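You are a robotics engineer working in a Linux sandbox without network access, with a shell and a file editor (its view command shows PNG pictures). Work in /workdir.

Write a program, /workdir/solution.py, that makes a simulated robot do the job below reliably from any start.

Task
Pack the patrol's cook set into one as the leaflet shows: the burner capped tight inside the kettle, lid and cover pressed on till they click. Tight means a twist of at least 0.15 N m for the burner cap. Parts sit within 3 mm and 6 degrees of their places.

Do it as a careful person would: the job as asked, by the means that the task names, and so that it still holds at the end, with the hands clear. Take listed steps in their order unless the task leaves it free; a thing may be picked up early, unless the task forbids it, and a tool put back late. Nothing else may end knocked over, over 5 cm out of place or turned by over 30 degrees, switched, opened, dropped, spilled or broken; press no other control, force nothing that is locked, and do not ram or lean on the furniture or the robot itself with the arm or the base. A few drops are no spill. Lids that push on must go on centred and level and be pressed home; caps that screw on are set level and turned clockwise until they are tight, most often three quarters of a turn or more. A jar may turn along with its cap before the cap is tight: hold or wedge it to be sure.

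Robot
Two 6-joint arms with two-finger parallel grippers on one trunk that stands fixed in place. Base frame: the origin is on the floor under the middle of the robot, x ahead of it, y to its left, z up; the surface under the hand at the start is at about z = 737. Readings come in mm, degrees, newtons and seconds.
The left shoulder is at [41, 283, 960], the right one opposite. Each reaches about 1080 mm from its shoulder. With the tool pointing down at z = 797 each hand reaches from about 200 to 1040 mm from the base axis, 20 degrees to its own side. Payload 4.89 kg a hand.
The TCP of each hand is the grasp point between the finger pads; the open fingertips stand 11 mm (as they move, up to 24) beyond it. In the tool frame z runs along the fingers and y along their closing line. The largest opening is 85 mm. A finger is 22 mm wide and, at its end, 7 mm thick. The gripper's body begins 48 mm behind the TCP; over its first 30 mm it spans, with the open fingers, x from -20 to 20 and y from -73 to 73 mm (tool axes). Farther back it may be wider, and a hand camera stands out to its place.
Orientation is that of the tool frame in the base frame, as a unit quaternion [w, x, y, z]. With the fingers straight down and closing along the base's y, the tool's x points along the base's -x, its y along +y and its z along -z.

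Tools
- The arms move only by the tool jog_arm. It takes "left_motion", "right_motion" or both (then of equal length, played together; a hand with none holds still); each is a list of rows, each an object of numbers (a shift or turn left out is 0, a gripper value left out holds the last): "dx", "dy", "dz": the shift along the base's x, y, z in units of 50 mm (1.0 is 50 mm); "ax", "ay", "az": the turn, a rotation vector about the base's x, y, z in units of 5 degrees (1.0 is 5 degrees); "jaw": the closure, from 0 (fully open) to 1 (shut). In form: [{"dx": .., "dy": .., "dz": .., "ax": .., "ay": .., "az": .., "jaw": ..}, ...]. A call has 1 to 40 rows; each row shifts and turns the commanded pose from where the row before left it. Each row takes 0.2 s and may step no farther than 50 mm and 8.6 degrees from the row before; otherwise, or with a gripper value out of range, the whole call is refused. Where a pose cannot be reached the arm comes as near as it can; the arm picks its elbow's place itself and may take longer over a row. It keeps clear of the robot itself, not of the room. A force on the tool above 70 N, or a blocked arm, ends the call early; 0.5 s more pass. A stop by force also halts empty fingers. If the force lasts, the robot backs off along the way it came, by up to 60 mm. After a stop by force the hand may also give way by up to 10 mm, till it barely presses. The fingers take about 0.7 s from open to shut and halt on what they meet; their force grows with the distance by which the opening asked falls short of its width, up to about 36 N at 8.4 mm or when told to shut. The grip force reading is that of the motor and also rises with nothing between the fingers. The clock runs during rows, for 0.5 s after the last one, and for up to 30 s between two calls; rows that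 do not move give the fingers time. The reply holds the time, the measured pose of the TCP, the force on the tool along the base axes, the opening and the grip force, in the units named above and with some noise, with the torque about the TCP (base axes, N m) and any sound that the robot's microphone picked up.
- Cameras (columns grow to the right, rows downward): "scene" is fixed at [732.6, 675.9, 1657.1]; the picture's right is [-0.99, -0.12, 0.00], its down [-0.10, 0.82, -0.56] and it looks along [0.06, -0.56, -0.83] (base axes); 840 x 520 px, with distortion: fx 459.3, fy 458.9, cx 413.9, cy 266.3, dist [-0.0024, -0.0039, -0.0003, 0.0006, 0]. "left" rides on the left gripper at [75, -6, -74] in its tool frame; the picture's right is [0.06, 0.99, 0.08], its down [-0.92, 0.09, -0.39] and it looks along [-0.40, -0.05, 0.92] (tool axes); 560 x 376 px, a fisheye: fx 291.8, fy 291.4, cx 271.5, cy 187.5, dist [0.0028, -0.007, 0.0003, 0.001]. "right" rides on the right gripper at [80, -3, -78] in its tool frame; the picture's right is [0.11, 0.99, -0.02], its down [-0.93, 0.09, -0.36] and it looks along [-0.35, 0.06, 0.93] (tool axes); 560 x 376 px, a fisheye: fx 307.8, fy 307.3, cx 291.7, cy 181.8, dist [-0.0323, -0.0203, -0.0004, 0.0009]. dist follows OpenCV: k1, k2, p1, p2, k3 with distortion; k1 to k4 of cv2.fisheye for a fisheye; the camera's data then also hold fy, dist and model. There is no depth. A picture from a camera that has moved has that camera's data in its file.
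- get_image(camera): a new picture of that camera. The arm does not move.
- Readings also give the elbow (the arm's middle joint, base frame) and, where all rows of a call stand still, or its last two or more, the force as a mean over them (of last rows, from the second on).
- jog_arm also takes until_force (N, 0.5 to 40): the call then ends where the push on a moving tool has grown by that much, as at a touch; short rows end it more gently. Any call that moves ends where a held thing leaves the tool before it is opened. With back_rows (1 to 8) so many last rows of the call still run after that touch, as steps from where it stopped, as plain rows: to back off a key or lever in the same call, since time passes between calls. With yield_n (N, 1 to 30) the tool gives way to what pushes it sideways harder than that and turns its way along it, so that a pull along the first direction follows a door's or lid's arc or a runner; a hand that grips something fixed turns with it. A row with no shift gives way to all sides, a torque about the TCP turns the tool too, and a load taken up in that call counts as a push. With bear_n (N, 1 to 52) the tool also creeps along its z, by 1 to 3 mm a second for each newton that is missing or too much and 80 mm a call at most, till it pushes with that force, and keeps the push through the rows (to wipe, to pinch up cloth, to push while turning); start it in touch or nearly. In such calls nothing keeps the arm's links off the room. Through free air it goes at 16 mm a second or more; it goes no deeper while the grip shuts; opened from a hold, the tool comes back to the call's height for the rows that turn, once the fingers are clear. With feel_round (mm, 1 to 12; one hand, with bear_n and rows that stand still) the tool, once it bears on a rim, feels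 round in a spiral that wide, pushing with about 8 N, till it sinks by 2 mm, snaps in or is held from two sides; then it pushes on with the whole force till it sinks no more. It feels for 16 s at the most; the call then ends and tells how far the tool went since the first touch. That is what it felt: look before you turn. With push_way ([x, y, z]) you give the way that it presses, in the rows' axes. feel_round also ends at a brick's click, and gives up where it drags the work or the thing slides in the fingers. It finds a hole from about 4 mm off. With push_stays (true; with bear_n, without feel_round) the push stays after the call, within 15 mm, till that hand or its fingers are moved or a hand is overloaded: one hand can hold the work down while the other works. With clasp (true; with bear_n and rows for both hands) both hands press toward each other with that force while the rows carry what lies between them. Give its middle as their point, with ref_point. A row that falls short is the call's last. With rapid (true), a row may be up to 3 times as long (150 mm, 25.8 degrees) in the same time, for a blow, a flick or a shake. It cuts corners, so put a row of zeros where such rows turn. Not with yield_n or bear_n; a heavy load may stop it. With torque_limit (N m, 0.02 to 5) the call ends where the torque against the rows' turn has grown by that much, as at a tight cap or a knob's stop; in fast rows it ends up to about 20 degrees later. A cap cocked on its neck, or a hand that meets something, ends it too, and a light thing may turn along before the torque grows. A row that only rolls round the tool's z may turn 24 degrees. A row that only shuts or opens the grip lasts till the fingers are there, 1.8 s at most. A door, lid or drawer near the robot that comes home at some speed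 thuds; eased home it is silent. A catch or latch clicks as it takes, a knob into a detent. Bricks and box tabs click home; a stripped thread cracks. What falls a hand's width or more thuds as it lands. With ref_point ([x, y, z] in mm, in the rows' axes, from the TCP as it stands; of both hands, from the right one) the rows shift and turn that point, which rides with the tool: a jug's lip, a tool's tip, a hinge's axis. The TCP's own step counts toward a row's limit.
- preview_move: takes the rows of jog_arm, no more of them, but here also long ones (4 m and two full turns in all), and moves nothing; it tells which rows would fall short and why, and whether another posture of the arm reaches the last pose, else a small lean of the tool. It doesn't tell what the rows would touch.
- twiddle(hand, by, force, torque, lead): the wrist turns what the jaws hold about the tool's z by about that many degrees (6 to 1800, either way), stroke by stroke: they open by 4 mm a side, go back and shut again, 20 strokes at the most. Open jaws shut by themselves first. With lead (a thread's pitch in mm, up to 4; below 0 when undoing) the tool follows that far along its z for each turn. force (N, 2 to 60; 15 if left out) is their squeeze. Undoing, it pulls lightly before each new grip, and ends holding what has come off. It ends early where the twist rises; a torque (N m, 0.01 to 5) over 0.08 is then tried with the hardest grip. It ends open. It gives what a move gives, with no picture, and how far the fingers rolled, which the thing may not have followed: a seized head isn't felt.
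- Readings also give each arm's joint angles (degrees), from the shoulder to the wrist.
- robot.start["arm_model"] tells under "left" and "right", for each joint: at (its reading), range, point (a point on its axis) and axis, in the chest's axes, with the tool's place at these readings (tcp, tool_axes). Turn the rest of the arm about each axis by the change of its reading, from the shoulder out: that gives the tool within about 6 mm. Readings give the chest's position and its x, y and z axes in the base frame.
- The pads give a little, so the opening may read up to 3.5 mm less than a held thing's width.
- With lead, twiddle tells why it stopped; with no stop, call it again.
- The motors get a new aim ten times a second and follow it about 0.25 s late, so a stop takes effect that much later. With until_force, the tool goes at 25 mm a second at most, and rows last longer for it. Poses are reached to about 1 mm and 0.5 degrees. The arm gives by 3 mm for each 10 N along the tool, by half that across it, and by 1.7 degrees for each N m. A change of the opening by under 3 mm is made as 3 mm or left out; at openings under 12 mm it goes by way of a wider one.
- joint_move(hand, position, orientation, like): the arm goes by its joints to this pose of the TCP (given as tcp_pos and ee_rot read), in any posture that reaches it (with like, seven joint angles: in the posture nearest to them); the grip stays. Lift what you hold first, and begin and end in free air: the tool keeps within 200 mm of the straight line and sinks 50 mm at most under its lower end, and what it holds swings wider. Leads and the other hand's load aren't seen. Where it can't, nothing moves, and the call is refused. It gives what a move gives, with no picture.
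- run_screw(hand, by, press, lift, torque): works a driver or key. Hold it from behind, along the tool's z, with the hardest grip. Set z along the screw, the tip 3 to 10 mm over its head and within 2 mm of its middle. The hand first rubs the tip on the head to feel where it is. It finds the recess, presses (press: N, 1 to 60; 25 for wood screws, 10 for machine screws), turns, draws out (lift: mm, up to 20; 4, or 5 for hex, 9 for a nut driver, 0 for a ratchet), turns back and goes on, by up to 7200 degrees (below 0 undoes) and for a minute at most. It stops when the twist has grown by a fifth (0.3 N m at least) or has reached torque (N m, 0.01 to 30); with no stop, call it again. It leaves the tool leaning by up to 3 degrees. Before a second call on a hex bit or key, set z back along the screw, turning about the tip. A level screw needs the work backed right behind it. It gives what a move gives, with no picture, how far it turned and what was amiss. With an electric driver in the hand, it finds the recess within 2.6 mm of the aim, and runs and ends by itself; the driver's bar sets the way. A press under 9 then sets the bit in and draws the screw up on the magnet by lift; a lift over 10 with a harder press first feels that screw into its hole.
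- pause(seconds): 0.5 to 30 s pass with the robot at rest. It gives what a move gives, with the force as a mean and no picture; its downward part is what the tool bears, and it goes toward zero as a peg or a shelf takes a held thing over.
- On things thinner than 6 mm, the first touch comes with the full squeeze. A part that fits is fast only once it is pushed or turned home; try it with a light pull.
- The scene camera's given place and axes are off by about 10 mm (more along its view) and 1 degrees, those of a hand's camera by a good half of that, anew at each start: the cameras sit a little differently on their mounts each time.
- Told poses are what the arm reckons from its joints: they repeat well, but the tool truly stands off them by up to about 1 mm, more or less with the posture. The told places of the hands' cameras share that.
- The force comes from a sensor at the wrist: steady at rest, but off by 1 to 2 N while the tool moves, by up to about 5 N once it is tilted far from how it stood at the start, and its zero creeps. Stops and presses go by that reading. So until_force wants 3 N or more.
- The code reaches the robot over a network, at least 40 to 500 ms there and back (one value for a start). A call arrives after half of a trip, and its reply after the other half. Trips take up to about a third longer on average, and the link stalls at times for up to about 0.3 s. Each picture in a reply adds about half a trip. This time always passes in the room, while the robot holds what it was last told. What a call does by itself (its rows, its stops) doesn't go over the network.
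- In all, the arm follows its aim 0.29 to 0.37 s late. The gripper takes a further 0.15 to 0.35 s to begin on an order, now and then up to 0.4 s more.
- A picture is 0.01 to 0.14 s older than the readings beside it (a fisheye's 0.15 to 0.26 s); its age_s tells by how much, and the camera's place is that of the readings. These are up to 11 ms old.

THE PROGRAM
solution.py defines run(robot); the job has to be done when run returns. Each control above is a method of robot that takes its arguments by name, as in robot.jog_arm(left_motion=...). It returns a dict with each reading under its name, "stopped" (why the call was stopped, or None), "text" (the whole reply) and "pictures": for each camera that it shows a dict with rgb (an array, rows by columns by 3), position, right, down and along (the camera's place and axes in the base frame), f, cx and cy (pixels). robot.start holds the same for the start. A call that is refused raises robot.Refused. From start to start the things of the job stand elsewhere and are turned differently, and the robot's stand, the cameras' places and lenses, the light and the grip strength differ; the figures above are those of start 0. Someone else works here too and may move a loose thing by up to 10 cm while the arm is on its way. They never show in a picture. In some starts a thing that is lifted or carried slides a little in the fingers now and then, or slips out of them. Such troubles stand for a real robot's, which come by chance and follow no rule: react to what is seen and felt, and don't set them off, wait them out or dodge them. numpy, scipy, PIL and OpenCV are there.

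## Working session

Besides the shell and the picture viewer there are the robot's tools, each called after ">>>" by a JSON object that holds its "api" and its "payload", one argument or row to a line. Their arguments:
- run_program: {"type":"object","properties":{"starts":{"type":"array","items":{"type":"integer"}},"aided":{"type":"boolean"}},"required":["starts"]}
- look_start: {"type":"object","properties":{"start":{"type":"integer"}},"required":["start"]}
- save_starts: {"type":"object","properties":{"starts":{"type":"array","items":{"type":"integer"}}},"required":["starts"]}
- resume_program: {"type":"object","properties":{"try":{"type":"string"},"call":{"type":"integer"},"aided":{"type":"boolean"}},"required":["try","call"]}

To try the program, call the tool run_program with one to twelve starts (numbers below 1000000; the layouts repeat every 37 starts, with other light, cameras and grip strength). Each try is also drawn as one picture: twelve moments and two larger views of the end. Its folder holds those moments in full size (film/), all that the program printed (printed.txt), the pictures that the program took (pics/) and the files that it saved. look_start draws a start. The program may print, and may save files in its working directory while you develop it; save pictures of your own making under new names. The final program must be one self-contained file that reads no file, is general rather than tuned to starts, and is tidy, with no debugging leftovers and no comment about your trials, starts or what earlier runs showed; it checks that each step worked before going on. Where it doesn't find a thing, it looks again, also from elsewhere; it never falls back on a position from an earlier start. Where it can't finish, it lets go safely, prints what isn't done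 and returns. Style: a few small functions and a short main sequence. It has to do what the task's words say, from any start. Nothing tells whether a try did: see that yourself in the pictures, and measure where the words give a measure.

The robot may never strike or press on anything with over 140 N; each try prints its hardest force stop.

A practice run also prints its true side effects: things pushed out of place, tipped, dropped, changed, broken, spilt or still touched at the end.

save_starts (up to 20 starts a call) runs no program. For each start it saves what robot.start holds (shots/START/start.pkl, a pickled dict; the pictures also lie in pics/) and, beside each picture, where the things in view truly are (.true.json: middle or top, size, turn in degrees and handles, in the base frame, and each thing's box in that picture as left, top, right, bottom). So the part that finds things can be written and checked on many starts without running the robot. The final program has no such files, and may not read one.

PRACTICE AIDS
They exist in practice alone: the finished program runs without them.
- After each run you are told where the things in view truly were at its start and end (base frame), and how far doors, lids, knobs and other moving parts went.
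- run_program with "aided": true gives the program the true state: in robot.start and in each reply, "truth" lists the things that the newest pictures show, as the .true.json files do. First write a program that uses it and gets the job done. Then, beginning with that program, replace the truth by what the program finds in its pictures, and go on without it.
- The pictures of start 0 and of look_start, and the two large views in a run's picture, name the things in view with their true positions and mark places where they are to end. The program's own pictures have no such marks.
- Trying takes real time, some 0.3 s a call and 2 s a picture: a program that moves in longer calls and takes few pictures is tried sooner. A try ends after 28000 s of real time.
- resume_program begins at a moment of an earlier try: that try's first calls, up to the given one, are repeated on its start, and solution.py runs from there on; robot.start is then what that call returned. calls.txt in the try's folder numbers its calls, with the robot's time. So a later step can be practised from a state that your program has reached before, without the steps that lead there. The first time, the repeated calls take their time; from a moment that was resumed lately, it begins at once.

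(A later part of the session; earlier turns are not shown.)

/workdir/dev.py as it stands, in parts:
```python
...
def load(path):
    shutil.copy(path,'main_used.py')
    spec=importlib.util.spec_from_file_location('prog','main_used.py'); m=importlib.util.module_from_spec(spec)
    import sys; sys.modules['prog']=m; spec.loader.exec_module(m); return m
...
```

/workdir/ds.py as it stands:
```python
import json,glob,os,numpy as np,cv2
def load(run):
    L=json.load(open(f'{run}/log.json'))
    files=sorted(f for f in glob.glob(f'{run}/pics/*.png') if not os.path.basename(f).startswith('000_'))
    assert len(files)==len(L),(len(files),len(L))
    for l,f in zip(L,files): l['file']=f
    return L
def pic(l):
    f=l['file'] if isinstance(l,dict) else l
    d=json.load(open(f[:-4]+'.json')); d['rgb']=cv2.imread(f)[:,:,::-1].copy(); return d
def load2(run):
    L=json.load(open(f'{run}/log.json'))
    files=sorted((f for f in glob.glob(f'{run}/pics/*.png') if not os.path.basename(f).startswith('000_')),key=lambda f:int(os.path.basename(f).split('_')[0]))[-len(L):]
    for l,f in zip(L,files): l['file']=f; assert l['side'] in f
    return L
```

>>> {"api": "run_program", "payload": {
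  "starts": [201,204,207],
  "aided": true
}}

```text
start 201: the program ran to its end; ended at 1890 s after 926 calls; force stops 0; side effects: none; picture: runs/059_start201/film.png
truly, at the start (base frame, mm): cooker stand middle [765.0, 4.0, 762.0], turned -100.0 degrees; large billy middle [776.0, -236.0, 764.0], turned -5.0 degrees; medium billy middle [584.0, -323.0, 766.0], turned -6.0 degrees; small billy middle [557.0, -125.0, 768.0], turned -152.0 degrees; camp kettle middle [820.0, 266.0, 768.0], turned 55.0 degrees; spirit burner middle [611.0, 559.0, 750.0], turned -156.0 degrees; flame ring middle [681.0, 363.0, 746.0], turned 0.0 degrees; simmer ring middle [614.0, 88.0, 744.0], turned -139.0 degrees; burner cap middle [557.0, 10.0, 747.0], turned -167.0 degrees; camp kettle lid middle [871.0, 420.0, 748.0], turned -96.0 degrees; cooker cover middle [620.0, 246.0, 776.0], turned 174.0 degrees
truly, at the end (base frame, mm): cooker stand middle [766.0, 2.0, 762.0], turned -100.0 degrees; large billy middle [766.0, 3.0, 768.0], turned 12.0 degrees; cooker cover middle [766.0, 2.0, 819.0], turned 157.0 degrees
214s #87 STAGED medium billy 5
396s #185 STAGED burner 8
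429s #196 burner: it has slid in the fingers; trying again
454s #210 STAGED burner -7
487s #221 burner: it has slid in the fingers; trying again
515s #237 burner: it has moved; trying again
566s #269 burner: the burner was not where it had been; trying again
621s #293 STAGED burner -3
653s #304 burner: it has slid in the fingers; trying again
741s #348 burner: stopped in row 7 (left hand): the held thing left the tool; the commanded pose is now the measured one; trying again
836s #399 burner: stopped in row 11 (left hand): the held thing left the tool; the commanded pose is now the measured one; trying again
910s #443 STAGED flame ring -7
939s #452 flame ring: it has slid in the fingers; trying again
961s #465 STAGED flame ring 3
990s #474 flame ring: it has slid in the fingers; trying again
1057s #511 STAGED cap 8
1080s #520 cap: it has slid in the fingers; trying again
1110s #540 STAGED cap -4
1133s #549 cap: it has slid in the fingers; trying again
1156s #563 STAGED cap 2
1322s #645 STAGED simmer ring -8
1343s #654 simmer ring: it has slid in the fingers; trying again
1374s #669 STAGED simmer ring 3
1395s #678 simmer ring: it has slid in the fingers; trying again
1500s #736 STAGED lid -5
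1525s #745 lid: it has slid in the fingers; trying again
1551s #761 STAGED lid 2.5
1716s #839 STAGED cover -8
1738s #848 cover: it has slid in the fingers; trying again
1767s #866 STAGED cover 5
1789s #875 cover: it has slid in the fingers; trying again
1813s #890 STAGED cover -2.7
END calls 926 pictures 258 time 1890 cpu 89

start 204: the program ran to its end; ended at 1764 s after 819 calls; force stops 0; side effects: none; picture: runs/059_start204/film.png
truly, at the start (base frame, mm): cooker stand middle [734.0, 3.0, 763.0], turned -79.0 degrees; large billy middle [814.0, -194.0, 765.0], turned -104.0 degrees; medium billy middle [764.0, -451.0, 767.0], turned 137.0 degrees; small billy middle [616.0, -281.0, 769.0], turned 75.0 degrees; camp kettle middle [599.0, 221.0, 769.0], turned 98.0 degrees; spirit burner middle [566.0, 15.0, 751.0], turned 94.0 degrees; flame ring middle [515.0, 377.0, 747.0], turned 92.0 degrees; simmer ring middle [586.0, 435.0, 745.0], turned -78.0 degrees; burner cap middle [576.0, 336.0, 748.0], turned -84.0 degrees; camp kettle lid middle [712.0, 411.0, 750.0], turned 19.0 degrees; cooker cover middle [792.0, 209.0, 776.0], turned -89.0 degrees
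truly, at the end (base frame, mm): cooker stand middle [734.0, 3.0, 763.0], turned -79.0 degrees; large billy middle [735.0, 3.0, 768.0], turned -89.0 degrees; cooker cover middle [734.0, 3.0, 819.0], turned -105.0 degrees
272s #112 STAGED medium billy 5
441s #198 STAGED burner 8
465s #207 burner: it has slid in the fingers; trying again
489s #221 STAGED burner -7
512s #230 burner: it has slid in the fingers; trying again
544s #249 STAGED burner -3
619s #282 burner: stopped in row 7 (left hand): the held thing left the tool; the commanded pose is now the measured one; trying again
699s #327 STAGED flame ring -7
728s #336 flame ring: it has slid in the fingers; trying again
753s #349 STAGED flame ring 3
781s #358 flame ring: it has slid in the fingers; trying again
853s #396 STAGED cap 8
880s #405 cap: it has slid in the fingers; trying again
907s #419 STAGED cap -4
934s #428 cap: it has slid in the fingers; trying again
963s #444 STAGED cap 2
1118s #507 STAGED simmer ring -8
1146s #516 simmer ring: it has slid in the fingers; trying again
1180s #535 STAGED simmer ring 3
1209s #544 simmer ring: it has slid in the fingers; trying again
1325s #608 STAGED lid -5
1337s #613 lid: stopped in row 22 (left hand): the held thing left the tool; the commanded pose is now the measured one; trying again
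1391s #644 lid: the lid was not where it had been; trying again
1431s #664 STAGED lid 2.5
1592s #739 STAGED cover -8
1620s #749 cover: it has slid in the fingers; trying again
1650s #767 STAGED cover 5
1678s #777 cover: it has slid in the fingers; trying again
1710s #796 STAGED cover -2.7
END calls 819 pictures 226 time 1764 cpu 64

start 207: the program ran to its end; ended at 2022 s after 903 calls; force stops 0; side effects: none; picture: runs/059_start207/film.png
truly, at the start (base frame, mm): cooker stand middle [823.0, 118.0, 769.0], turned 12.0 degrees; large billy middle [926.0, -139.0, 771.0], turned -69.0 degrees; medium billy middle [777.0, -297.0, 773.0], turned 124.0 degrees; small billy middle [717.0, -121.0, 775.0], turned 77.0 degrees; camp kettle middle [783.0, 349.0, 775.0], turned 165.0 degrees; spirit burner middle [550.0, 345.0, 757.0], turned 23.0 degrees; flame ring middle [499.0, 442.0, 754.0], turned 35.0 degrees; simmer ring middle [624.0, 376.0, 752.0], turned -68.0 degrees; burner cap middle [658.0, 63.0, 755.0], turned 166.0 degrees; camp kettle lid middle [686.0, 535.0, 756.0], turned -23.0 degrees; cooker cover middle [619.0, 218.0, 782.0], turned 104.0 degrees
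truly, at the end (base frame, mm): cooker stand middle [788.0, 46.0, 769.0], turned 4.0 degrees; large billy middle [786.0, 47.0, 775.0], turned -53.0 degrees; cooker cover middle [788.0, 46.0, 825.0], turned 94.0 degrees
299s #113 STAGED medium billy 5
365s #144 small billy: stopped in row 5 (right hand): the held thing left the tool; the commanded pose is now the measured one; trying again
526s #220 STAGED burner 8
548s #227 burner: stopped in row 27 (left hand): the held thing left the tool; the commanded pose is now the measured one; trying again
586s #246 STAGED burner -7
614s #255 burner: it has slid in the fingers; trying again
649s #273 STAGED burner -3
712s #304 STAGED flame ring -7
748s #315 flame ring: it has slid in the fingers; trying again
778s #330 STAGED flame ring 3
813s #341 flame ring: it has slid in the fingers; trying again
900s #386 STAGED cap 8
1046s #471 cap: it would not go in; trying again
1071s #485 STAGED cap -4
1095s #494 cap: it has slid in the fingers; trying again
1124s #510 STAGED cap 2
1360s #612 STAGED simmer ring -8
1389s #621 simmer ring: it has slid in the fingers; trying again
1424s #640 STAGED simmer ring 3
1454s #649 simmer ring: it has slid in the fingers; trying again
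1561s #702 STAGED lid -5
1590s #711 lid: it has slid in the fingers; trying again
1618s #725 STAGED lid 2.5
1825s #816 STAGED cover -8
1852s #825 cover: it has slid in the fingers; trying again
1879s #839 STAGED cover 5
1907s #848 cover: it has slid in the fingers; trying again
1945s #869 STAGED cover -2.7
END calls 903 pictures 212 time 2022 cpu 45
```

```bash
cd /workdir && cp main.py solution.py; for d in runs/059*; do echo $d; grep TRUE $d/trace.txt | tail -1 | sed 's/\.0//g'; done
```

```text
runs/059_start201
  TRUE  large[0, 1] medium[0, 0] small[0, 1] kettle[-1, 1] burner[0, 2] flame[1, 1] cap[0, 2] simmer[0, 1] lid[-1, 1] cover[0, 0]
runs/059_start204
  TRUE  large[1, 0] medium[1, 0] small[1, 1] kettle[0, 1] burner[0, 0] flame[1, 0] cap[0, 0] simmer[0, 0] lid[0, 1] cover[0, 0]
runs/059_start207
  TRUE  large[-2, 1] medium[0, 0] small[1, 1] kettle[-1, 1] burner[0, 0] flame[3, -2] cap[0, 0] simmer[0, 1] lid[-1, 1] cover[0, 0]
```

```bash
cd /workdir && python3 - <<'E'
import json
L=json.load(open('runs/059_start207/log.json')); last=None
for l in L:
    T=l['truth']
    if l['call']<150: continue
    s=[[int(v) for v in T[n]['centre'][:2]] for n in('stand','large billy','medium billy','small billy','kettle')]
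    if s[:4]!=last: print(l['call'],l['ctx'][0][:22],s)
    last=s[:4]
E
python3 t_when.py 059_start207 | tail -8; grep -n "#7[4-9][0-9] " runs/059_start207/trace.txt | sed 's/  */ /g' | cut -c1-170 | sed -n 5,45p
```

```text
150 pack(small billy) [[786, 47], [785, 48], [787, 47], [721, -124], [783, 349]]
163 pack(small billy) [[786, 47], [785, 48], [787, 47], [722, -125], [783, 349]]
165 pack(small billy) [[786, 47], [785, 48], [787, 47], [787, 46], [783, 349]]
180 pack(small billy) [[786, 47], [785, 48], [787, 47], [787, 47], [783, 349]]
429 pack(cap) [[786, 47], [785, 48], [787, 47], [787, 46], [787, 47]]
470 pack(cap) [[786, 47], [786, 48], [787, 47], [787, 46], [788, 46]]
536 pack(cap) [[786, 47], [785, 48], [787, 47], [787, 46], [787, 46]]
561 pack(cap) [[786, 47], [786, 48], [787, 47], [788, 45], [788, 45]]
575 pack(cap) [[786, 47], [786, 48], [788, 46], [789, 45], [790, 44]]
589 centre(cap, kettle) [[786, 47], [786, 48], [788, 47], [789, 45], [790, 45]]
757 pack(lid) [[786, 47], [786, 48], [788, 47], [788, 46], [788, 45]]
788 square_up() [[786, 47], [786, 48], [788, 47], [788, 47], [788, 46]]
885 pack(cover) [[788, 47], [787, 48], [788, 47], [789, 47], [787, 47]]
902 pack(cover) [[788, 46], [786, 47], [788, 46], [789, 47], [787, 47]]
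245_left.png [786.4  47.1] 0.72 la[-0.7  0.8] 0.51 me[3.1 2.1] 0.44 sm[ 0.5 -0.4] 0.71 ke[ 0.3 -0.4] 0.76
817_left.png [786.5  46.9] 0.73 la[-0.4  0.6] 0.51 me[ 1.2 -0.2] 0.49 sm[ 2.3 -1.4] 0.69 ke[ 2.  -2.3] 0.37
847_left.png [786.7  47.1] 0.74 la[-0.   0.5] 0.59 me[-2.3 -1.8] 0.45 sm[ 2.2 -0.3] 0.73 ke[ 1.8 -1.2] 0.38
849_left.png [786.7  47.1] 0.75 la[-0.1  0.5] 0.59 me[-2.3 -1.7] 0.45 sm[ 2.1 -0.3] 0.74 ke[ 1.9 -1.2] 0.38
863_left.png [786.7  46.9] 0.71 la[-0.1  0.5] 0.58 me[ 2.  -3.2] 0.45 sm[ 2.2 -0.3] 0.72 ke[ 0.8 -0.1] 0.37
867_left.png [786.7  47. ] 0.73 la[-0.1  0.4] 0.58 me[ 1.2 -3.3] 0.45 sm[ 2.2 -0.3] 0.73 ke[ 0.8 -0.1] 0.37
891_left.png [786.8  46.8] 0.74 la[-0.1  0.5] 0.59 me[-0.8 -3. ] 0.47 sm[ 2.2 -0.3] 0.74 ke[ 0.8 -0.1] 0.37
915_left.png [786.9  47. ] 0.69 la[-0.1  0.5] 0.57 me[-2.3 -1.8] 0.45 sm[ 2.1 -0.3] 0.72 ke[ 0.8 -0.2] 0.36
2073: #744 1661.2s L 17 [-0.1, 0.1, -23.3, 0.0, 0.1, 0.2] {'until_force': 3.5} -> [789.8, 44.8, 861.5] F [-0.4, 0.6, 0.2] Tz -0.01 gap 0.0 STOP stopped in row 13 (left ha
2075: #745 1663.0s L 4 [-0.5, 0.2, -4.0, 0.0, 0.0, 0.0] -> [789.3, 44.9, 861.2] F [-0.1, 0.6, 6.0] Tz -0.02 gap 0.0 
2076: #746 1664.5s L 3 [-0.3, 0.1, -2.3, 0.0, 0.0, 0.0] -> [789.3, 44.7, 861.1] F [0.2, 0.9, 9.7] Tz -0.01 gap 0.0 
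2077: #747 1666.1s L 3 [-0.3, 0.1, -2.2, 0.0, 0.0, 0.0] -> [789.2, 44.8, 860.8] F [-0.2, 0.9, 12.9] Tz -0.01 gap 0.0 
2078: #748 1667.7s L 3 [-0.2, 0.1, -1.2, 0.0, 0.0, 0.0] -> [789.3, 44.6, 860.7] F [0.0, 0.8, 14.7] Tz -0.02 gap 0.0 
2079: #749 1669.2s L 3 [-0.3, 0.1, -2.2, 0.0, 0.0, 0.0] -> [789.4, 44.9, 860.6] F [-0.8, 1.2, 18.6] Tz -0.01 gap 0.0 
2080: #750 1670.8s L 3 [-0.1, 0.0, -0.8, 0.0, 0.0, 0.0] -> [789.2, 44.7, 860.5] F [0.0, 0.7, 20.4] Tz -0.01 gap 0.0 
2081: #751 1672.4s L 3 [-0.3, 0.1, -1.9, 0.0, 0.0, 0.0] -> [789.2, 45.1, 860.3] F [-0.6, -0.1, 22.8] Tz -0.01 gap 0.0 
2082: #752 1674.0s L 3 [-0.2, 0.1, -1.3, 0.0, 0.0, 0.0] -> [789.1, 44.6, 859.4] F [0.0, 0.4, 24.3] Tz 0.0 gap 0.0 HEARD snap
2084: #753 1676.0s L 5 [1.3, -0.4, 9.9, 0.0, 0.0, 0.0] -> [789.0, 44.6, 859.8] F [0.5, 0.5, 8.5] Tz 0.0 gap 0.0 
2085: #754 1677.7s L 4 [0.7, -0.2, 4.9, 0.0, 0.0, 0.0] -> [789.1, 44.8, 860.3] F [-0.1, 0.2, 0.3] Tz -0.02 gap 0.0 
2086: #755 1679.7s L 5 [0.0, 0.0, 8.0, 0.0, 0.0, 0.0] -> [789.1, 45.0, 868.0] F [-0.3, 0.5, -1.3] Tz -0.03 gap 0.0 
2091: #756 1683.5s L 14 [45.8, 36.4, -0.7, -2.9, 13.3, 59.9] [85.0] -> [835.2, 81.2, 867.4] F [0.1, 1.0, -0.9] Tz 0.0 gap 85.2 
2092: #757 picture 185 left
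2104: #758 1686.1s L 6 [-0.2, 5.1, 49.5, 1.5, -1.6, 0.1] [85.0] -> [834.7, 85.7, 917.4] F [-0.3, 0.6, -1.3] Tz -0.01 gap 85.2 
2105: #759 picture 186 left
2111: #760 1694.6s L 30 [34.1, 3.4, -84.8, 1.4, 1.0, -194.9] [0.0] -> [869.5, 89.3, 831.7] F [-0.9, 0.2, -0.3] Tz -0.04 gap 0.0 
2112: #761 1696.3s L 3 [-0.3, 0.0, 0.3, 0.0, 0.0, 0.1] -> [869.4, 89.3, 831.8] F [-0.9, 0.4, -0.5] Tz -0.04 gap 0.0 
2113: #762 1697.8s L 3 [-0.2, 0.0, 0.3, 0.0, 0.0, 0.0] -> [869.4, 89.3, 831.8] F [-0.8, 0.4, -0.8] Tz -0.04 gap 0.0 
2114: #763 1699.4s L 3 [-0.2, 0.0, 0.3, 0.0, 0.0, 0.0] -> [868.4, 89.5, 833.0] F [-0.6, 0.8, -0.7] Tz -0.06 gap 0.0 
2115: #764 1700.9s L 3 [0.3, -0.1, -0.3, 0.0, 0.0, 0.0] -> [869.0, 89.3, 832.4] F [-0.9, 0.2, -0.5] Tz -0.04 gap 0.0 
2116: #765 1704.7s L 14 [-8.9, -4.5, -10.0, 0.0, 0.0, 0.0] {'until_force': 12} -> [860.3, 84.9, 822.3] F [-0.7, 0.5, -1.0] Tz -0.07 gap 0.0 
2117: #766 1708.3s L 13 [-5.2, -2.6, 7.9, 0.0, 0.0, 0.0] {'until_force': 12} -> [855.5, 82.2, 830.8] F [-0.1, 0.5, -1.0] Tz -0.04 gap 0.0 
2118: #767 1711.7s L 12 [-5.4, -2.6, 7.3, -0.2, 0.1, 0.1] {'until_force': 12} -> [850.7, 79.9, 838.1] F [-0.2, -0.1, -0.7] Tz -0.04 gap 0.0 
2121: #768 1716.0s L 17 [-105.7, 49.6, -5.6, 0.1, -0.0, 90.1] [0.0] -> [744.7, 128.6, 832.4] F [-1.4, 1.3, -0.9] Tz -0.03 gap 0.0 
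2122: #769 1717.6s L 3 [-0.1, 0.3, -0.0, -0.1, -0.1, -0.1] -> [744.5, 129.2, 832.5] F [-0.6, 1.2, -0.7] Tz -0.02 gap 0.0 
2123: #770 1721.4s L 14 [4.6, -8.8, -10.1, 0.1, -0.0, -0.0] {'until_force': 12} -> [748.8, 120.5, 822.5] F [-1.0, 1.9, -0.9] Tz -0.04 gap 0.0 
2124: #771 1725.0s L 13 [2.8, -5.1, 7.8, 0.1, -0.0, -0.0] {'until_force': 12} -> [751.5, 115.8, 830.3] F [-0.8, 0.6, -1.3] Tz -0.04 gap 0.0 
2125: #772 1728.5s L 13 [2.8, -5.4, 7.5, 0.1, -0.0, -0.0] {'until_force': 12} -> [753.3, 110.3, 838.1] F [-1.0, 1.8, -1.3] Tz -0.03 gap 0.0 
2128: #773 1732.9s L 17 [-49.2, -105.3, -5.6, 0.0, 0.0, 90.0] [0.0] -> [704.5, 4.1, 832.9] F [-0.3, 1.3, -1.0] Tz 0.02 gap 0.0 
2129: #774 1734.5s L 3 [0.1, 0.4, -0.3, -0.0, -0.0, 0.2] -> [704.8, 5.1, 832.3] F [-0.8, 0.6, -1.4] Tz 0.0 gap 0.0 
2130: #775 1738.3s L 14 [8.8, 4.5, -10.0, -0.0, -0.0, -0.1] {'until_force': 12} -> [713.6, 9.6, 822.7] F [-1.4, 0.1, -0.6] Tz -0.02 gap 0.0 
2131: #776 1741.9s L 13 [5.0, 2.6, 7.7, -0.0, -0.1, -0.1] {'until_force': 12} -> [718.4, 11.5, 830.7] F [-0.9, 1.3, -1.4] Tz 0.01 gap 0.0 
2132: #777 1745.3s L 12 [5.3, 3.0, 7.3, -0.0, -0.0, -0.1] {'until_force': 12} -> [723.4, 14.5, 837.9] F [-0.6, 0.2, -0.9] Tz -0.01 gap 0.0 
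2135: #778 1749.7s L 17 [105.4, -49.6, -5.5, -0.0, -0.1, 90.1] [0.0] -> [828.9, -34.5, 832.5] F [0.0, 0.0, -0.9] Tz -0.02 gap 0.0 
2136: #779 1751.3s L 3 [0.1, -0.2, -0.1, -0.0, 0.2, 0.0] -> [828.9, -34.5, 832.5] F [-0.1, 0.1, -1.0] Tz -0.01 gap 0.0 
2137: #780 1752.8s L 3 [0.1, -0.2, -0.1, -0.0, 0.2, 0.0] -> [829.1, -34.6, 831.9] F [0.1, 0.0, -0.9] Tz -0.03 gap 0.0 
2138: #781 1754.4s L 3 [-0.0, -0.2, 0.2, -0.1, -0.0, 0.0] -> [829.1, -34.6, 831.9] F [0.0, 0.1, -0.7] Tz -0.02 gap 0.0 
2139: #782 1756.0s L 3 [-0.0, -0.2, 0.2, -0.1, -0.0, 0.0] -> [829.1, -35.4, 833.2] F [0.0, 0.3, -0.9] Tz -0.04 gap 0.0 
2140: #783 1757.5s L 3 [-0.0, 0.2, -0.4, 0.2, -0.1, 0.0] -> [829.1, -34.6, 832.1] F [-0.2, 0.5, -0.7] Tz -0.01 gap 0.0 
2141: #784 1761.3s L 14 [-4.6, 8.7, -9.9, -0.1, -0.0, 0.0] {'until_force': 12} -> [824.7, -26.6, 822.4] F [0.0, 0.0, -1.1] Tz -0.04 gap 0.0 
```

```bash
cd /workdir && wc -l cand.py main.py && cat cand.py
```

```text
  1128 cand.py
  1083 main.py
  2211 total
"""Packs the cook set: nests the pots, caps the burner in the kettle, presses lid and cover on.

Every part is round, so the hand cameras find it by its circular edges.
Units are mm, degrees and newtons. A pose is [x, y, z, yaw, pitch, roll] of the TCP;
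with all angles zero the fingers point straight down and the camera is on the robot's side.
"""
from collections import namedtuple
from copy import copy
from dataclasses import dataclass, replace

import cv2
import numpy as np
from scipy.ndimage import maximum_filter1d
from scipy.signal import fftconvolve
from scipy.spatial import ConvexHull
from scipy.spatial.transform import Rotation

DOWN = Rotation.from_quat([0, 1, 0, 0])
UP = np.array([0, 0, 1, 0, 0, 0.])
REACH = 804       # longest usable stretch from shoulder to wrist
SEEN = .25        # match score from which a part counts as found
CENTRED = 1.1     # a part farther than this from its place is set again
AXES = np.arange(0, 180, 12)   # directions tried for a part that lies on its side
GREEN, BRASS, GREY, ANY = (-1.25, 1, 0), (0, 1, -1.25), (0, -1, 1.3), (0, 0, 0)
# The small parts have one smooth face and one patterned face, which tell which way up they are.
SMOOTH_TOP = {'burner': False, 'flame ring': False, 'cap': True, 'simmer ring': True}


class Trouble(Exception):
    """A step did not turn out as it should, and may be tried again."""


class Hopeless(Exception):
    """The job cannot be finished."""


@dataclass(eq=False)
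class Part:
    name: str
    host: str        # the part that it is centred on
    radius: float
    height: float
    seat: float      # height of its foot over the table when it is set in its place
    wall: float      # radius of the wall to pinch; 0 for a grip across the middle
    width: float     # its thickness between the fingers
    depth: float     # how far the fingertips reach below its top to pack it ...
    deep: float      # ... and to move it about on the table
    tint: tuple      # weights of red, green and blue whose sum its colour makes positive
    rings: list      # edges as (radius, height, 1 if brighter outside, -1 if darker, else 0)
    drop: float = 0  # height from which it slides home where the fingers have no room to follow
    foot: np.ndarray = None   # where the middle of its underside was last seen

    def resize(self, factor):
        for size in ('radius', 'height', 'seat', 'wall', 'width', 'depth', 'deep'):
            setattr(self, size, getattr(self, size) * factor)
        self.rings = [(r * factor, h * factor, sign) for r, h, sign in self.rings]

    @property
    def rims(self):
        """The edges that neither its wall nor its contents can hide."""
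        return [ring for ring in self.rings if ring[1] > 8]


def cook_set():
    """The parts at their nominal size, in the leaflet's order."""
    return [
        Part('stand', '', 82.8, 48, 0, 80.8, 3, 16, 16, GREEN,
             [(82.6, 47.2, 0), (80.8, 48.1, 1), (79, 5.6, -1)]),
        Part('large billy', 'stand', 77, 51.9, 3.85, 75, 3, 12.5, 16, GREY,
             [(77, 52, -1), (75.2, 51.1, 1), (73.1, 5.3, -1)], drop=7),
        Part('medium billy', 'stand', 71.3, 55.9, 7.7, 69, 3, 12.5, 16, GREY,
             [(71.2, 56, -1), (69.5, 55, 1), (67.3, 5.3, -1)], drop=7),
        Part('small billy', 'stand', 65.5, 59.6, 11.55, 63.1, 3, 12.5, 16, GREY,
             [(65.4, 59.6, -1), (63.7, 58.6, 1), (61.5, 5.3, -1)], drop=7),
        Part('kettle', 'stand', 59.7, 59.6, 15.4, 44.9, 3, 8, 9, GREY,
             [(44.6, 60.6, 1), (47, 60.8, -1), (25.9, 5.2, -1)]),
        Part('burner', 'kettle', 24, 25, 19.25, 0, 41, 7, 7.5, BRASS,
             [(18.1, 25.9, 1), (19.8, 26.4, -1), (24.1, 18.8, 0)]),
        Part('flame ring', 'burner', 16.4, 17.4, 34.7, 0, 31.2, 6.5, 13, GREY,
             [(10.3, 18.5, 1), (15.7, 18.4, -1)]),
        Part('cap', 'burner', 24, 19.6, 39.9, 0, 47.7, 8, 15, GREY,
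             [(22.5, 20.3, -1), (23.9, 19, 1)]),
        Part('simmer ring', 'cap', 28, 13.5, 45.5, 0, 56, 6.5, 10, BRASS,
             [(11.3, 14.6, 1), (27.2, 14.4, 0)], drop=7.5),
        Part('lid', 'kettle', 47.6, 22.1, 70.5, 0, 20.6, 11, 11, GREY,
             [(10.6, 21.7, 1), (47.8, 9.2, 0)]),
        Part('cover', 'stand', 86.4, 74.6, 43.5, 0, 30.5, 19, 19, GREEN,
             [(14.9, 75, 0), (81.3, 53.5, 0)]),
    ]


# ---------------------------------------------------------------- geometry

def unit(angle):
    return np.array([np.cos(np.radians(angle)), np.sin(np.radians(angle))])


def apart(a, b):
    """Horizontal distance."""
    return np.linalg.norm(a[..., :2] - b[..., :2], axis=-1)


def grid_between(low, high, step):
    return np.moveaxis(np.mgrid[low[0]:high[0]:step, low[1]:high[1]:step], 0, -1)


def attitude(pose):
    return Rotation.from_euler('ZYX', pose[-3:], degrees=True) * DOWN


def angles(rotation, near_yaw):
    yaw, pitch, roll = (rotation * DOWN.inv()).as_euler('ZYX', degrees=True)
    return near_yaw + (yaw - near_yaw + 180) % 360 - 180, pitch, roll


def row_between(start, end):
    turn = (attitude(end) * attitude(start).inv()).as_rotvec(degrees=True)
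    return dict(zip(('dx', 'dy', 'dz', 'ax', 'ay', 'az'), np.r_[(end - start)[:3] / 50, turn / 5].tolist()))


def outline(rings):
    """Points round each ring, from the middle of the part's foot."""
    circle = unit(np.arange(0, 360, 6)).T
    return np.array([np.c_[r * circle, np.full(len(circle), h)] for r, h, _ in rings])


def fingertip(gap):
    """How far the fingertips stand beyond the TCP at this opening."""
    return np.interp(gap, [0, 26, 40, 51, 65, 75, 85], [23.5, 23.3, 21.9, 20, 17, 14.3, 10.8])


# ---------------------------------------------------------------- seeing

class View:
    """A picture of a hand's fisheye camera; `error` is the turn and shift of its mount."""

    def __init__(self, picture, error):
        self.picture, self.error = picture, error
        self.position = np.array(picture['position'])
        self.axes = np.array([picture[axis] for axis in ('right', 'down', 'along')])
        self.centre = np.array([picture['cx'], picture['cy']])
        self.image = cv2.GaussianBlur(np.float32(picture['rgb']), (0, 0), .6)

    def filtered(self, tint):
        """The same view, showing only how strong this colour is: grey edges vanish in it."""
        view = copy(self)
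        view.image = np.dstack([self.image @ np.float32(np.sign(tint))] * 3)
        return view

    def project(self, points, error=None):
        error = self.error if error is None else error
        axes = Rotation.from_rotvec(error[:3], degrees=True).as_matrix() @ self.axes
        rays = (points - self.position) @ axes.T + error[3:]
        across = np.hypot(rays[..., :1], rays[..., 1:2]) + 1e-9
        theta = np.arctan2(across, rays[..., 2:])
        theta *= np.polyval([*self.picture['dist'][::-1], 1], np.minimum(theta, 1.2) ** 2)
        return rays[..., :2] * theta / across * [self.picture['f'], self.picture['fy']] + self.centre

    def shows(self, pixels):
        inside = ((pixels > 2) & (pixels < np.array(self.image.shape[1::-1]) - 3)).all(-1)
        return inside & (apart(pixels, self.centre) < .95 * self.picture['f'])

    def sample(self, pixels):
        return cv2.remap(self.image, np.float32(pixels), None, cv2.INTER_CUBIC,
                         borderMode=cv2.BORDER_REPLICATE)

    def from_above(self, grid, z):
        """Colours, edges (complex, of length below 1) and coverage of a level plane."""
        pixels = self.project(np.dstack([grid, np.full(grid.shape[:2], z)]))
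        covered = self.shows(pixels) & (apart(grid, self.position) < 330 + .5 * (self.position[2] - z))
        colours = cv2.GaussianBlur(self.sample(pixels), (0, 0), .7)
        slope = np.gradient(colours, axis=0) + 1j * np.gradient(colours, axis=1)
        return colours, slope * (covered / np.sqrt((abs(slope) ** 2).sum(2) + 25))[..., None], covered

    def edges_near(self, pixels, normals, signs, blur):
        """For each pixel, the distance along its normal to an edge, and that edge's clearness."""
        steps = np.linspace(-2.5, 2.5, int(10 * blur) | 1) * blur
        lines = pixels[:, None] + normals[:, None] * steps[:, None]
        beside = normals[:, None, ::-1] * [1, -1]
        slope = np.gradient(np.mean([self.sample(lines + k * beside) for k in (-1, 0, 1)], 0), steps, axis=1)
        energy = (slope ** 2).sum(2) * (slope.sum(2) * signs[:, None] >= 0) * np.exp(-.5 * (steps / blur) ** 2)
        return energy ** 2 @ steps / ((energy ** 2).sum(1) + 1e-9), energy.max(1) / (energy.max(1) + 30)


def mean_edges(views, grid, z):
    """The edges that the views agree on in a level plane, as complex numbers of twice their angle."""
    _, edges, covered = zip(*(view.from_above(grid, z) for view in views))
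    return sum((edge ** 2).sum(2) for edge in edges) / np.minimum(sum(covered) + 1, len(views))


def ring_kernel(radius, order):
    """Averages round a circle, turning each value back by `order` times its direction."""
    span = np.arange(-int(radius) - 3, int(radius) + 4)
    offsets = -(span[:, None] + 1j * span)
    weights = np.exp(-(abs(offsets) - radius) ** 2 / .7)
    return weights / weights.sum() * np.exp(-1j * order * np.angle(offsets))


def match(views, part, grid, slack=1):
    """How well, from 0 to 1, the views show the part standing at each grid point."""
    def round_circle(field, radius, order=0):
        return fftconvolve(field, ring_kernel(radius / (grid[1, 0, 0] - grid[0, 0, 0]), order), 'same').real

    total = coverage = 0
    for view in views:
        score = 0
        for radius, height, sign in part.rings:
            colours, edges, covered = view.from_above(grid, part.foot[2] + height)
            edge = round_circle((edges ** 2).sum(2), radius, 2)
            if sign:
                edge = (edge + sign * round_circle(edges.sum(2) / 3 ** .5, radius, 1)) / 2
            score = score + edge / len(part.rings)
        tint = round_circle(covered * (colours @ part.tint) / (abs(colours).mean(2) + 20), .82 * radius)
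        total = total + cv2.dilate(score + 3 * np.minimum(tint, 0), np.ones((slack, slack)))
        coverage = coverage + round_circle(covered, radius)
    return total / np.maximum(coverage + .2, 1)


def match_lying(views, part, grid):
    """Like match, for each of the AXES: a part on its side shows two pairs of straight edges."""
    span, pairs = np.arange(-40, 41, grid[1, 0, 0] - grid[0, 0, 0]), []
    sizes = part.height / 2, part.radius
    for (across, along), height, yaws in ((sizes, 1.6, AXES), (sizes[::-1], 1.1, AXES + 90)):
        turns = np.exp(-1j * np.radians(yaws))[:, None, None]
        offsets = (span[:, None] + 1j * span) * turns
        weights = np.exp(-(abs(offsets.real) - across) ** 2 / 3) * (abs(offsets.imag) < .8 * along)
        lines = (mean_edges(views, grid, part.foot[2] + height * part.radius) * turns ** 2).real
        pairs.append(fftconvolve(lines, weights / weights.sum((1, 2), keepdims=True), 'same', axes=(1, 2)))
    return np.sqrt(np.maximum(pairs, 0).prod(0))


def fit(views, rings, pixels_of, guess, spread, blurs):
    """Adjusts the parameters of pixels_of(view, parameters) till the rings lie on edges."""
    signs, spread = np.array(rings)[:, 2:], np.array(spread)
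    change = np.zeros(len(guess))
    for blur in blurs:
        normal_matrix, pull = np.eye(len(guess)) * blur ** 2, -change * blur ** 2
        for view in views:
            now = guess + spread * change
            pixels = pixels_of(view, now)
            shown = view.shows(pixels)
            if not shown.any():
                continue
            normals = (np.roll(pixels, -1, 1) - np.roll(pixels, 1, 1))[shown][:, ::-1] * [-1, 1]
            normals /= np.linalg.norm(normals, axis=1, keepdims=True)
            misses, clearness = view.edges_near(pixels[shown], normals, (signs * shown)[shown], blur)
            slopes = np.array([((pixels_of(view, now + nudge) - pixels)[shown] * normals).sum(1) * 1e3
                               for nudge in np.diag(spread) * 1e-3])
            weighted = slopes * clearness / (1 + (2 * misses / blur) ** 2)
            normal_matrix += weighted @ slopes.T
            pull += weighted @ misses
        change += np.linalg.solve(normal_matrix, pull)
    return guess + spread * change


def locate(view, part, span):
    """Where the view shows the part, within span of its last place, and how well."""
    border = span + part.radius + 5
    grid = grid_between(part.foot - border, part.foot + border, 1.)
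    score = np.where(apart(grid, part.foot) < span, match([view], part, grid), -1)
    guess = np.r_[grid.reshape(-1, 2)[score.argmax()], part.foot[2]]
    foot = fit([view], part.rings, lambda _, foot: view.project(outline(part.rings) + foot),
               guess, [5, 5, 1], (2, 1.5, 1.5, 1, 1, 1))
    return foot[:2], score.max()


# ---------------------------------------------------------------- moving

class Arm:
    """One of the robot's arms, moved by absolute poses."""

    def __init__(self, robot, side):
        self.robot, self.side, self.reply = robot, side, robot.start
        self.sign = 1 if side == 'left' else -1
        self.base = np.add(robot.start['arm_model'][side]['point'][0], robot.start['chest position'])
        self.aim = self.pose   # the commanded pose, from which the next rows start
        self.heard = ''
        camera, to_tool = robot.start['pictures'][side], attitude(self.aim).inv()
        self.camera_place = to_tool.apply(camera['position'] - self.aim[:3])
        self.sight_behind = np.degrees(camera['cy'] / camera['fy'] + np.arcsin(to_tool.apply(camera['along'])[0]))
        self.camera_error = np.zeros(6)

    def read(self, name):
        return self.reply[f'{self.side}_{name}']

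    @property
    def pose(self):
        position = np.array(self.read('tcp_pos'))
        rotation = Rotation.from_quat(np.roll(self.read('ee_rot'), -1))
        return np.r_[position, angles(rotation, self.heading(position))]

    def heading(self, point):
        """Direction of the arm's plane with the hand over this point: the middle of its yaws."""
        x, y = point[:2] - self.base[:2]
        return np.degrees(np.arctan2(y, x) + self.sign * np.arcsin(133 / np.hypot(x, y)))

    def stretch(self, pose):
        """Distance from the shoulder to the first wrist joint in this pose."""
        along = attitude(pose).apply([0, 0, 1])
        wrist = pose[:3] - 242 * along
        normal = np.r_[unit(self.heading(wrist) + 90), 0]
        link = np.cross(along, normal)
        span = wrist - 100 * link / np.linalg.norm(link) - self.base
        return np.linalg.norm(span - normal * (span @ normal))

    def within_reach(self, pose):
        pose = np.array(pose, float)
        while self.stretch(pose) > REACH + 3:
            pose[:2] -= 2 * unit(self.heading(pose))
        return pose

    def play(self, poses, step=40, gap=None, rest=2, **limits):
< truncated lines 317-781 >
...ng.pose(foot)) < 15:
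            part.foot = foot
        elif part.name in SMOOTH_TOP:
            set_upright(bench, part)
        raise
    let_go(arm, grasp.depth + 3)


def nudge(bench, grasp, shift):
    """Lifts a packed part just clear and sets it down shifted."""
    rise = .7 if grasp.part.wall else 3
    grip(bench, grasp)
    for change in ([0, 0, rise], [*shift, rise], [*shift, .7]):
        grasp.arm.settle(grasp.pose(grasp.part.foot + change))
    let_go(grasp.arm, grasp.depth + 3)
    bench.note(grasp.part, grasp.part.foot[:2] + shift)


def persist(bench, part, step):
    """Repeats step(twist), with the hand turned otherwise each time, till it reports success."""
    for twist in (0, 40, -40, 80, -80, 20, -20, 60, -60, 0):
        try:
            if step(twist):
                return
        except Trouble as trouble:
            print(f'{part.name}: {trouble}; trying again')
            let_go(bench.working, 22)
    raise Hopeless(f'the {part.name} would not go to its place')


def free_spot(bench, part, arm, keep_clear):
    """A roomy place near the part that this arm reaches, off the place meant for the stand; else None."""
    spots = bench.spots(max(part.radius, 45))
    gap = np.minimum(bench.room(spots, but=[part]).min(1), apart(spots, keep_clear) - 85) - part.radius
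    usable = (gap > 10) & (abs(apart(spots, arm.base) - 650) < 205 + part.wall / 2)
    cost = apart(spots, part.foot) + 8 * np.maximum(45 - gap, 0)
    return np.r_[spots[usable][cost[usable].argmin()], bench.z] if usable.any() else None


def relocate(bench, part, twist, spot_for):
    """Moves a part across the table, to spot_for(arm), with an arm for which there is such a place."""
    arms = [arm for arm in bench.arms if spot_for(arm) is not None]
    if not arms:
        raise Hopeless(f'there is no room to set the {part.name} down')
    grasp = choose_grasp(bench, arms, part, part.deep, twist)
    spot = spot_for(grasp.arm)
    bench.check_way(grasp.arm, part.foot, spot)
    bench.confirm(grasp.arm, part)
    transfer(bench, grasp, spot)


def set_aside(bench, part, twist=0):
    """Sets the part down on a free, handy place of the table, where it can be gripped upright."""
    relocate(bench, part, twist, lambda arm: free_spot(bench, part, arm, bench.parts[part.host].foot))


def work_place(bench):
    """A place for the stand that both hands reach, and the parts that stand in its way there."""
    stand, *others = bench.parts.values()
    spots = np.vstack([stand.foot[:2], bench.spots(stand.radius)])
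    gaps = bench.room(spots, but=[stand]) - stand.radius
    far = np.max([apart(spots, arm.base) for arm in bench.arms], 0)
    cost = ((gaps < 12) @ [100 + part.radius for part in others] + 1.5 * np.clip(35 - gaps, 0, 23).sum(1)
            + np.maximum(far - 820, 0) + 50 * np.maximum(far - 865, 0) + .1 * apart(spots, stand.foot))
    cost[1:] += 60
    return np.r_[spots[cost.argmin()], bench.z], np.array(others)[gaps[cost.argmin()] < 12]


def bring_stand_near(bench):
    """Clears the work place and sets the stand there."""
    def step(twist):
        spot, in_the_way = work_place(bench)
        for part in in_the_way:
            relocate(bench, part, twist, lambda arm: free_spot(bench, part, arm, spot))
        if apart(spot, stand.foot) > 0:
            relocate(bench, stand, twist, lambda arm: spot)
        return True

    stand = bench.parts['stand']
    persist(bench, stand, step)


# ---------------------------------------------------------------- small parts that have fallen

class Pivot(Grasp):
    """A hold on the part's very middle, about which the hand can swing."""

    def pose(self, foot):
        turn = [self.arm.heading(foot) + self.twist, self.lean, 0]
        pad = attitude(turn).apply([0, 0, fingertip(self.part.width) - self.depth])
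        return np.r_[foot + [0, 0, self.part.height / 2] - pad, turn]

    def swing(self, foot, start, end):
        self.arm.move(*[self._replace(lean=lean).pose(foot) for lean in np.linspace(start, end, 7)])


def find_fallen(bench, views, part, grid):
    """Notes where the part is; returns the direction of its axis if it lies on its side, else None."""
    rim = replace(part, rings=[(.98 * part.radius, part.height, 0)])
    toppled = [*match_lying(views, part, grid), .75 * match(views, rim, grid)] * (bench.inside(grid) > -5)
    scores = [*toppled, match(views, part, grid)] * (bench.room(grid, but=[part]).min(-1) > 5)
    if scores.max() < SEEN:
        raise Trouble('it was not seen after its fall')
    kind, row, column = np.unravel_index(scores.argmax(), scores.shape)
    bench.note(part, grid[row, column])
    return AXES[kind] if kind < len(AXES) else None


def top_is_up(view, part):
    """Tells the part's faces apart by how smooth a band inside its rim looks."""
    band = outline([(share * part.radius, part.height + 1, 0) for share in (.76, .81, .86)])
    shades = view.sample(view.project(band + part.foot)).sum(2)
    return SMOOTH_TOP[part.name] == (np.abs(np.gradient(shades)).mean() < .035 * (shades.mean() + 30))


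def turning_place(bench, grasp, part):
    """The roomiest place to turn the part, and the hold there: leaning sideways keeps the wrist high."""
    def leeway(place):
        spot, turning = place
        if not (turning.reaches(spot) and 480 < apart(spot, grasp.arm.base) < 850):
            return 0
        wrist = spot[:2] + 220 * unit(turning.pose(spot)[3])
        return min(bench.room(spot, but=[part]).min() - 60, bench.inside(spot[:2]) - 60, bench.inside(wrist) + 20,
                   *(clearance(bench, turning._replace(lean=lean), spot) for lean in (-30, 60)))

    best = max(((np.r_[spot, bench.z], grasp._replace(twist=twist, lean=60))
                for spot in bench.spots(70)[::3] for twist in (-95, 95)), key=leeway)
    if leeway(best) < 6:
        raise Hopeless(f'there is no room to turn the {part.name} over')
    return best


def choose_pivot(bench, part, axis):
    """A hold across the part; else one by its faces, which serves to get it away from a neighbour."""
    diameter = 2 * part.radius
    if axis is None:
        holds = [(replace(part, width=diameter), yaw, -30) for yaw in range(0, 360, 10)]
    else:
        across, faces = (replace(part, width=width, height=diameter) for width in (diameter, part.height))
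        holds = [(across, axis + yaw, -30) for yaw in (0, 180)]
        holds += [(faces, axis + yaw, lean) for yaw in (-90, 90) for lean in (0, 25, -25)]
    grasps = [Pivot(arm, shape, 5, (yaw - arm.heading(part.foot) + 180) % 360 - 180, 0, lean)
              for shape, yaw, lean in holds for arm in bench.arms]
    gaps = {grasp: gap for grasp in grasps if abs(grasp.twist) < 165 and grasp.reaches(part.foot)
            and (gap := clearance(bench, grasp, part.foot)) > 1}
    if not gaps:
        raise Hopeless(f'no hand can get at the fallen {part.name}')
    return max(gaps, key=lambda grasp: (grasp.part.width, min(gaps[grasp], 12),
                                        -grasp.arm.stretch(grasp.pose(part.foot))))


def tip_over(bench, part, axis):
    """Gives the part a quarter turn, or two if it stands on its head."""
    grasp = choose_pivot(bench, part, axis)
    arm, (spot, turning) = grasp.arm, turning_place(bench, grasp, part)
    bench.go(arm, grasp.pose(part.foot) + 40 * UP, gap=grasp.part.width + 16)
    arm.feel(grasp.pose(part.foot))
    for _ in range(2 if axis is None else 1):
        arm.open_to(0)
        if not grasp.holds():
            raise Trouble('the fingers did not close on it')
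        carry(bench, turning._replace(lean=0), spot, margin=25)
        turning.swing(spot + [0, 0, 29], 0, 60)
        arm.feel(turning.pose(spot - [0, 0, 25]), slowly=1)
        arm.open_to(grasp.part.width + 10)
        turning.swing(turning.foot() + [0, 0, 1], 60, -30)


def set_upright(bench, part):
    """Finds a part that has fallen, and tips it over till it stands as it should."""
    def step(twist):
        find_fallen(bench, bench.look_round(but=part, first_yaw=twist / 2), part, bench.GRID)
        view = bench.close_view(bench.nearest_arm(part), part)
        axis = find_fallen(bench, [view], part, grid_between(part.foot - 50, part.foot + 50, 1.))
        if axis is None and top_is_up(view, part):
            return True
        tip_over(bench, part, axis)

    part.foot[2] = bench.z
    persist(bench, part, step)


# ---------------------------------------------------------------- packing

def lay_fingers_on(bench, part, twist=0):
    """Sets the fingertips on the part's top; returns how far the part stands above its seat."""
    arm, gap = bench.working, part.width - 24 if part.width > 35 else 0
    bench.confirm(arm, part)
    top = bench.z + part.seat + part.height
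    pose = np.r_[part.foot[:2], top + fingertip(gap), arm.heading(part.foot) + twist, 0, 0]
    bench.go(arm, pose + 14 * UP, gap)
    arm.settle(pose + 14 * UP)
    height = arm.feel(pose - 9 * UP, slowly=16) - 9
    part.foot[2] = bench.z + part.seat + height
    return height


def lift_off(arm):
    arm.push(0)
    arm.play([arm.aim + 8 * UP], step=4)


def drag(bench, shift):
    """Slides the topmost packed part under a light push of the fingertips."""
    arm, part = bench.working, bench.stack[-1]
    lay_fingers_on(bench, part)
    arm.push(arm.read('ft_force')[2] + 2)
    arm.play([arm.aim + np.r_[shift, 0, 0, 0, 0]], step=1)
    lift_off(arm)
    bench.note(part, part.foot[:2] + shift)


def sits_home(bench, part):
    """Whether a part that came down by its own weight has sunk into its seat."""
    if part.wall or not bench.nested(part):
        return False
    height = lay_fingers_on(bench, part)
    lift_off(bench.working)
    return abs(height) < 2


def screw_tight(bench, cap):
    """Turns the cap clockwise under the fingertips; their push keeps the burner from turning along."""
    def resists(force, torque, angle, step):
        """One stroke; tells whether the twist grew by this torque."""
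        heights.append(lay_fingers_on(bench, cap, twist=angle / 2))
        arm.push(force)
        stopped = arm.play([arm.aim - [0, 0, angle / 180, angle, 0, 0]], step, rest=0, torque_limit=torque)
        lift_off(arm)
        return 'torque' in str(stopped)

    arm, heights = bench.working, []
    for force, torque in ((52, .26), (52, .21), (58, .21), (63, .19)):
        for _ in range(3):
            if resists(force=22, torque=.07, angle=319, step=8):
                break
        if resists(force, torque, angle=79, step=4) and heights[-1] < heights[0] - 2:
            return
    raise Hopeless('the cap would not screw down tight')


def press_home(bench, lid):
    """Presses on the knob, harder and harder, till it clicks; else takes it off again."""
    def clicked():
        return any(sound in arm.heard for arm in bench.arms for sound in ('snap', 'click'))

    if lay_fingers_on(bench, lid) > 3:
        raise Trouble('it lies cocked')
    for force in range(10, 61, 5):
        bench.working.push(force)
        if clicked():
            break
    lift_off(bench.working)
    if not clicked():
        set_aside(bench, lid)
        raise Trouble('it did not click')


def pack(bench, name, fasten=None):
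    """Brings the part to the middle of its host, and fastens it if it is of that kind."""
    def step(twist):
        if not sits_home(bench, part):
            grasp = choose_grasp(bench, bench.arms, part, part.depth, twist)
            if grasp.lean or (bench.nested(part) and not part.wall):   # too far off, or cocked on its seat
                return set_aside(bench, part, twist)
            if not bench.nested(part):
                bench.check_way(grasp.arm, part.foot, host.foot)
                bench.confirm(grasp.arm, host)
            bench.confirm(grasp.arm, part)
            transfer(bench, grasp, np.r_[host.foot[:2], bench.z + part.seat])
            if part.drop and not part.wall:
                return sits_home(bench, part)
        if fasten:
            fasten(bench, part)
        bench.confirm(bench.working, part)
        return True

    part = bench.parts[name]
    host = bench.parts[part.host]
    for arm in bench.arms:
        arm.heard = ''
    persist(bench, part, step)
    bench.stack.append(part)


def centre(bench, name, host='stand'):
    """Checks that the part packed last sits in the middle of the host, and shifts it there if it doesn't."""
    def step(twist):
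        bench.confirm(bench.working, bench.parts[host], part)
        shift = (bench.parts[host].foot - part.foot)[:2]
        if np.linalg.norm(shift) < next(allowances):
            return True
        if host == 'kettle':
            drag(bench, shift)
        else:
            nudge(bench, choose_grasp(bench, bench.arms, part, part.depth, twist), shift)

    part, allowances = bench.parts[name], iter(np.linspace(CENTRED, 2.8, 10))
    persist(bench, part, step)


def push_rims_in(bench, arm, yaw):
    """Brings the side of the shut fingers up to where each billy's rim belongs, from the outermost on."""
    stand, *billies = bench.stack[:4]
    turn, inward = [yaw, 15, 0], np.r_[unit(yaw), 0, 0, 0, 0]
    middle = np.r_[stand.foot - attitude(turn).apply([-10.6, 0, fingertip(0) - 4.5]), turn]
    rims = [middle + (billy.seat + billy.height) * UP - billy.radius * inward for billy in billies]
    ready = rims[0] - 10 * inward + 10 * UP
    bench.go(arm, ready, gap=0)
    arm.settle(ready)
    for rim in rims:
        arm.move(rim - 7 * inward, rim, step=1.5, until_force=12)


def square_up(bench):
    """Centres the billies again, from four sides: turning and pressing on their contents shifts them."""
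    def step(twist):
        arm = bench.nearest_arm(stand)
        bench.confirm(arm, stand)
        for yaw in arm.heading(stand.foot) + twist / 4 + np.arange(-135, 136, 90):
            push_rims_in(bench, arm, yaw)
        bench.note_stack(stand.foot[:2])
        bench.confirm(arm, stand, innermost)
        return apart(stand.foot, innermost.foot) < 2 * CENTRED

    stand, innermost = bench.parts['stand'], bench.parts['small billy']
    persist(bench, innermost, step)


def run(robot):
    bench = Bench(robot)
    try:
        bench.survey()
        bring_stand_near(bench)
        for name in ('large billy', 'medium billy', 'small billy', 'kettle'):
            pack(bench, name)
            centre(bench, name)
        pack(bench, 'burner')
        pack(bench, 'flame ring')
        pack(bench, 'cap', screw_tight)
        centre(bench, 'cap', 'kettle')
        pack(bench, 'simmer ring')
        centre(bench, 'simmer ring', 'kettle')
        pack(bench, 'lid', press_home)
        square_up(bench)
        centre(bench, 'lid')
        pack(bench, 'cover', press_home)
    except (Trouble, Hopeless, robot.Refused) as reason:
        left = [name for name, part in bench.parts.items() if part not in bench.stack]
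        print(f'Stopped: {reason}. Not packed: {", ".join(left)}.')
        let_go(bench.working, 22)
    bench.park()
```

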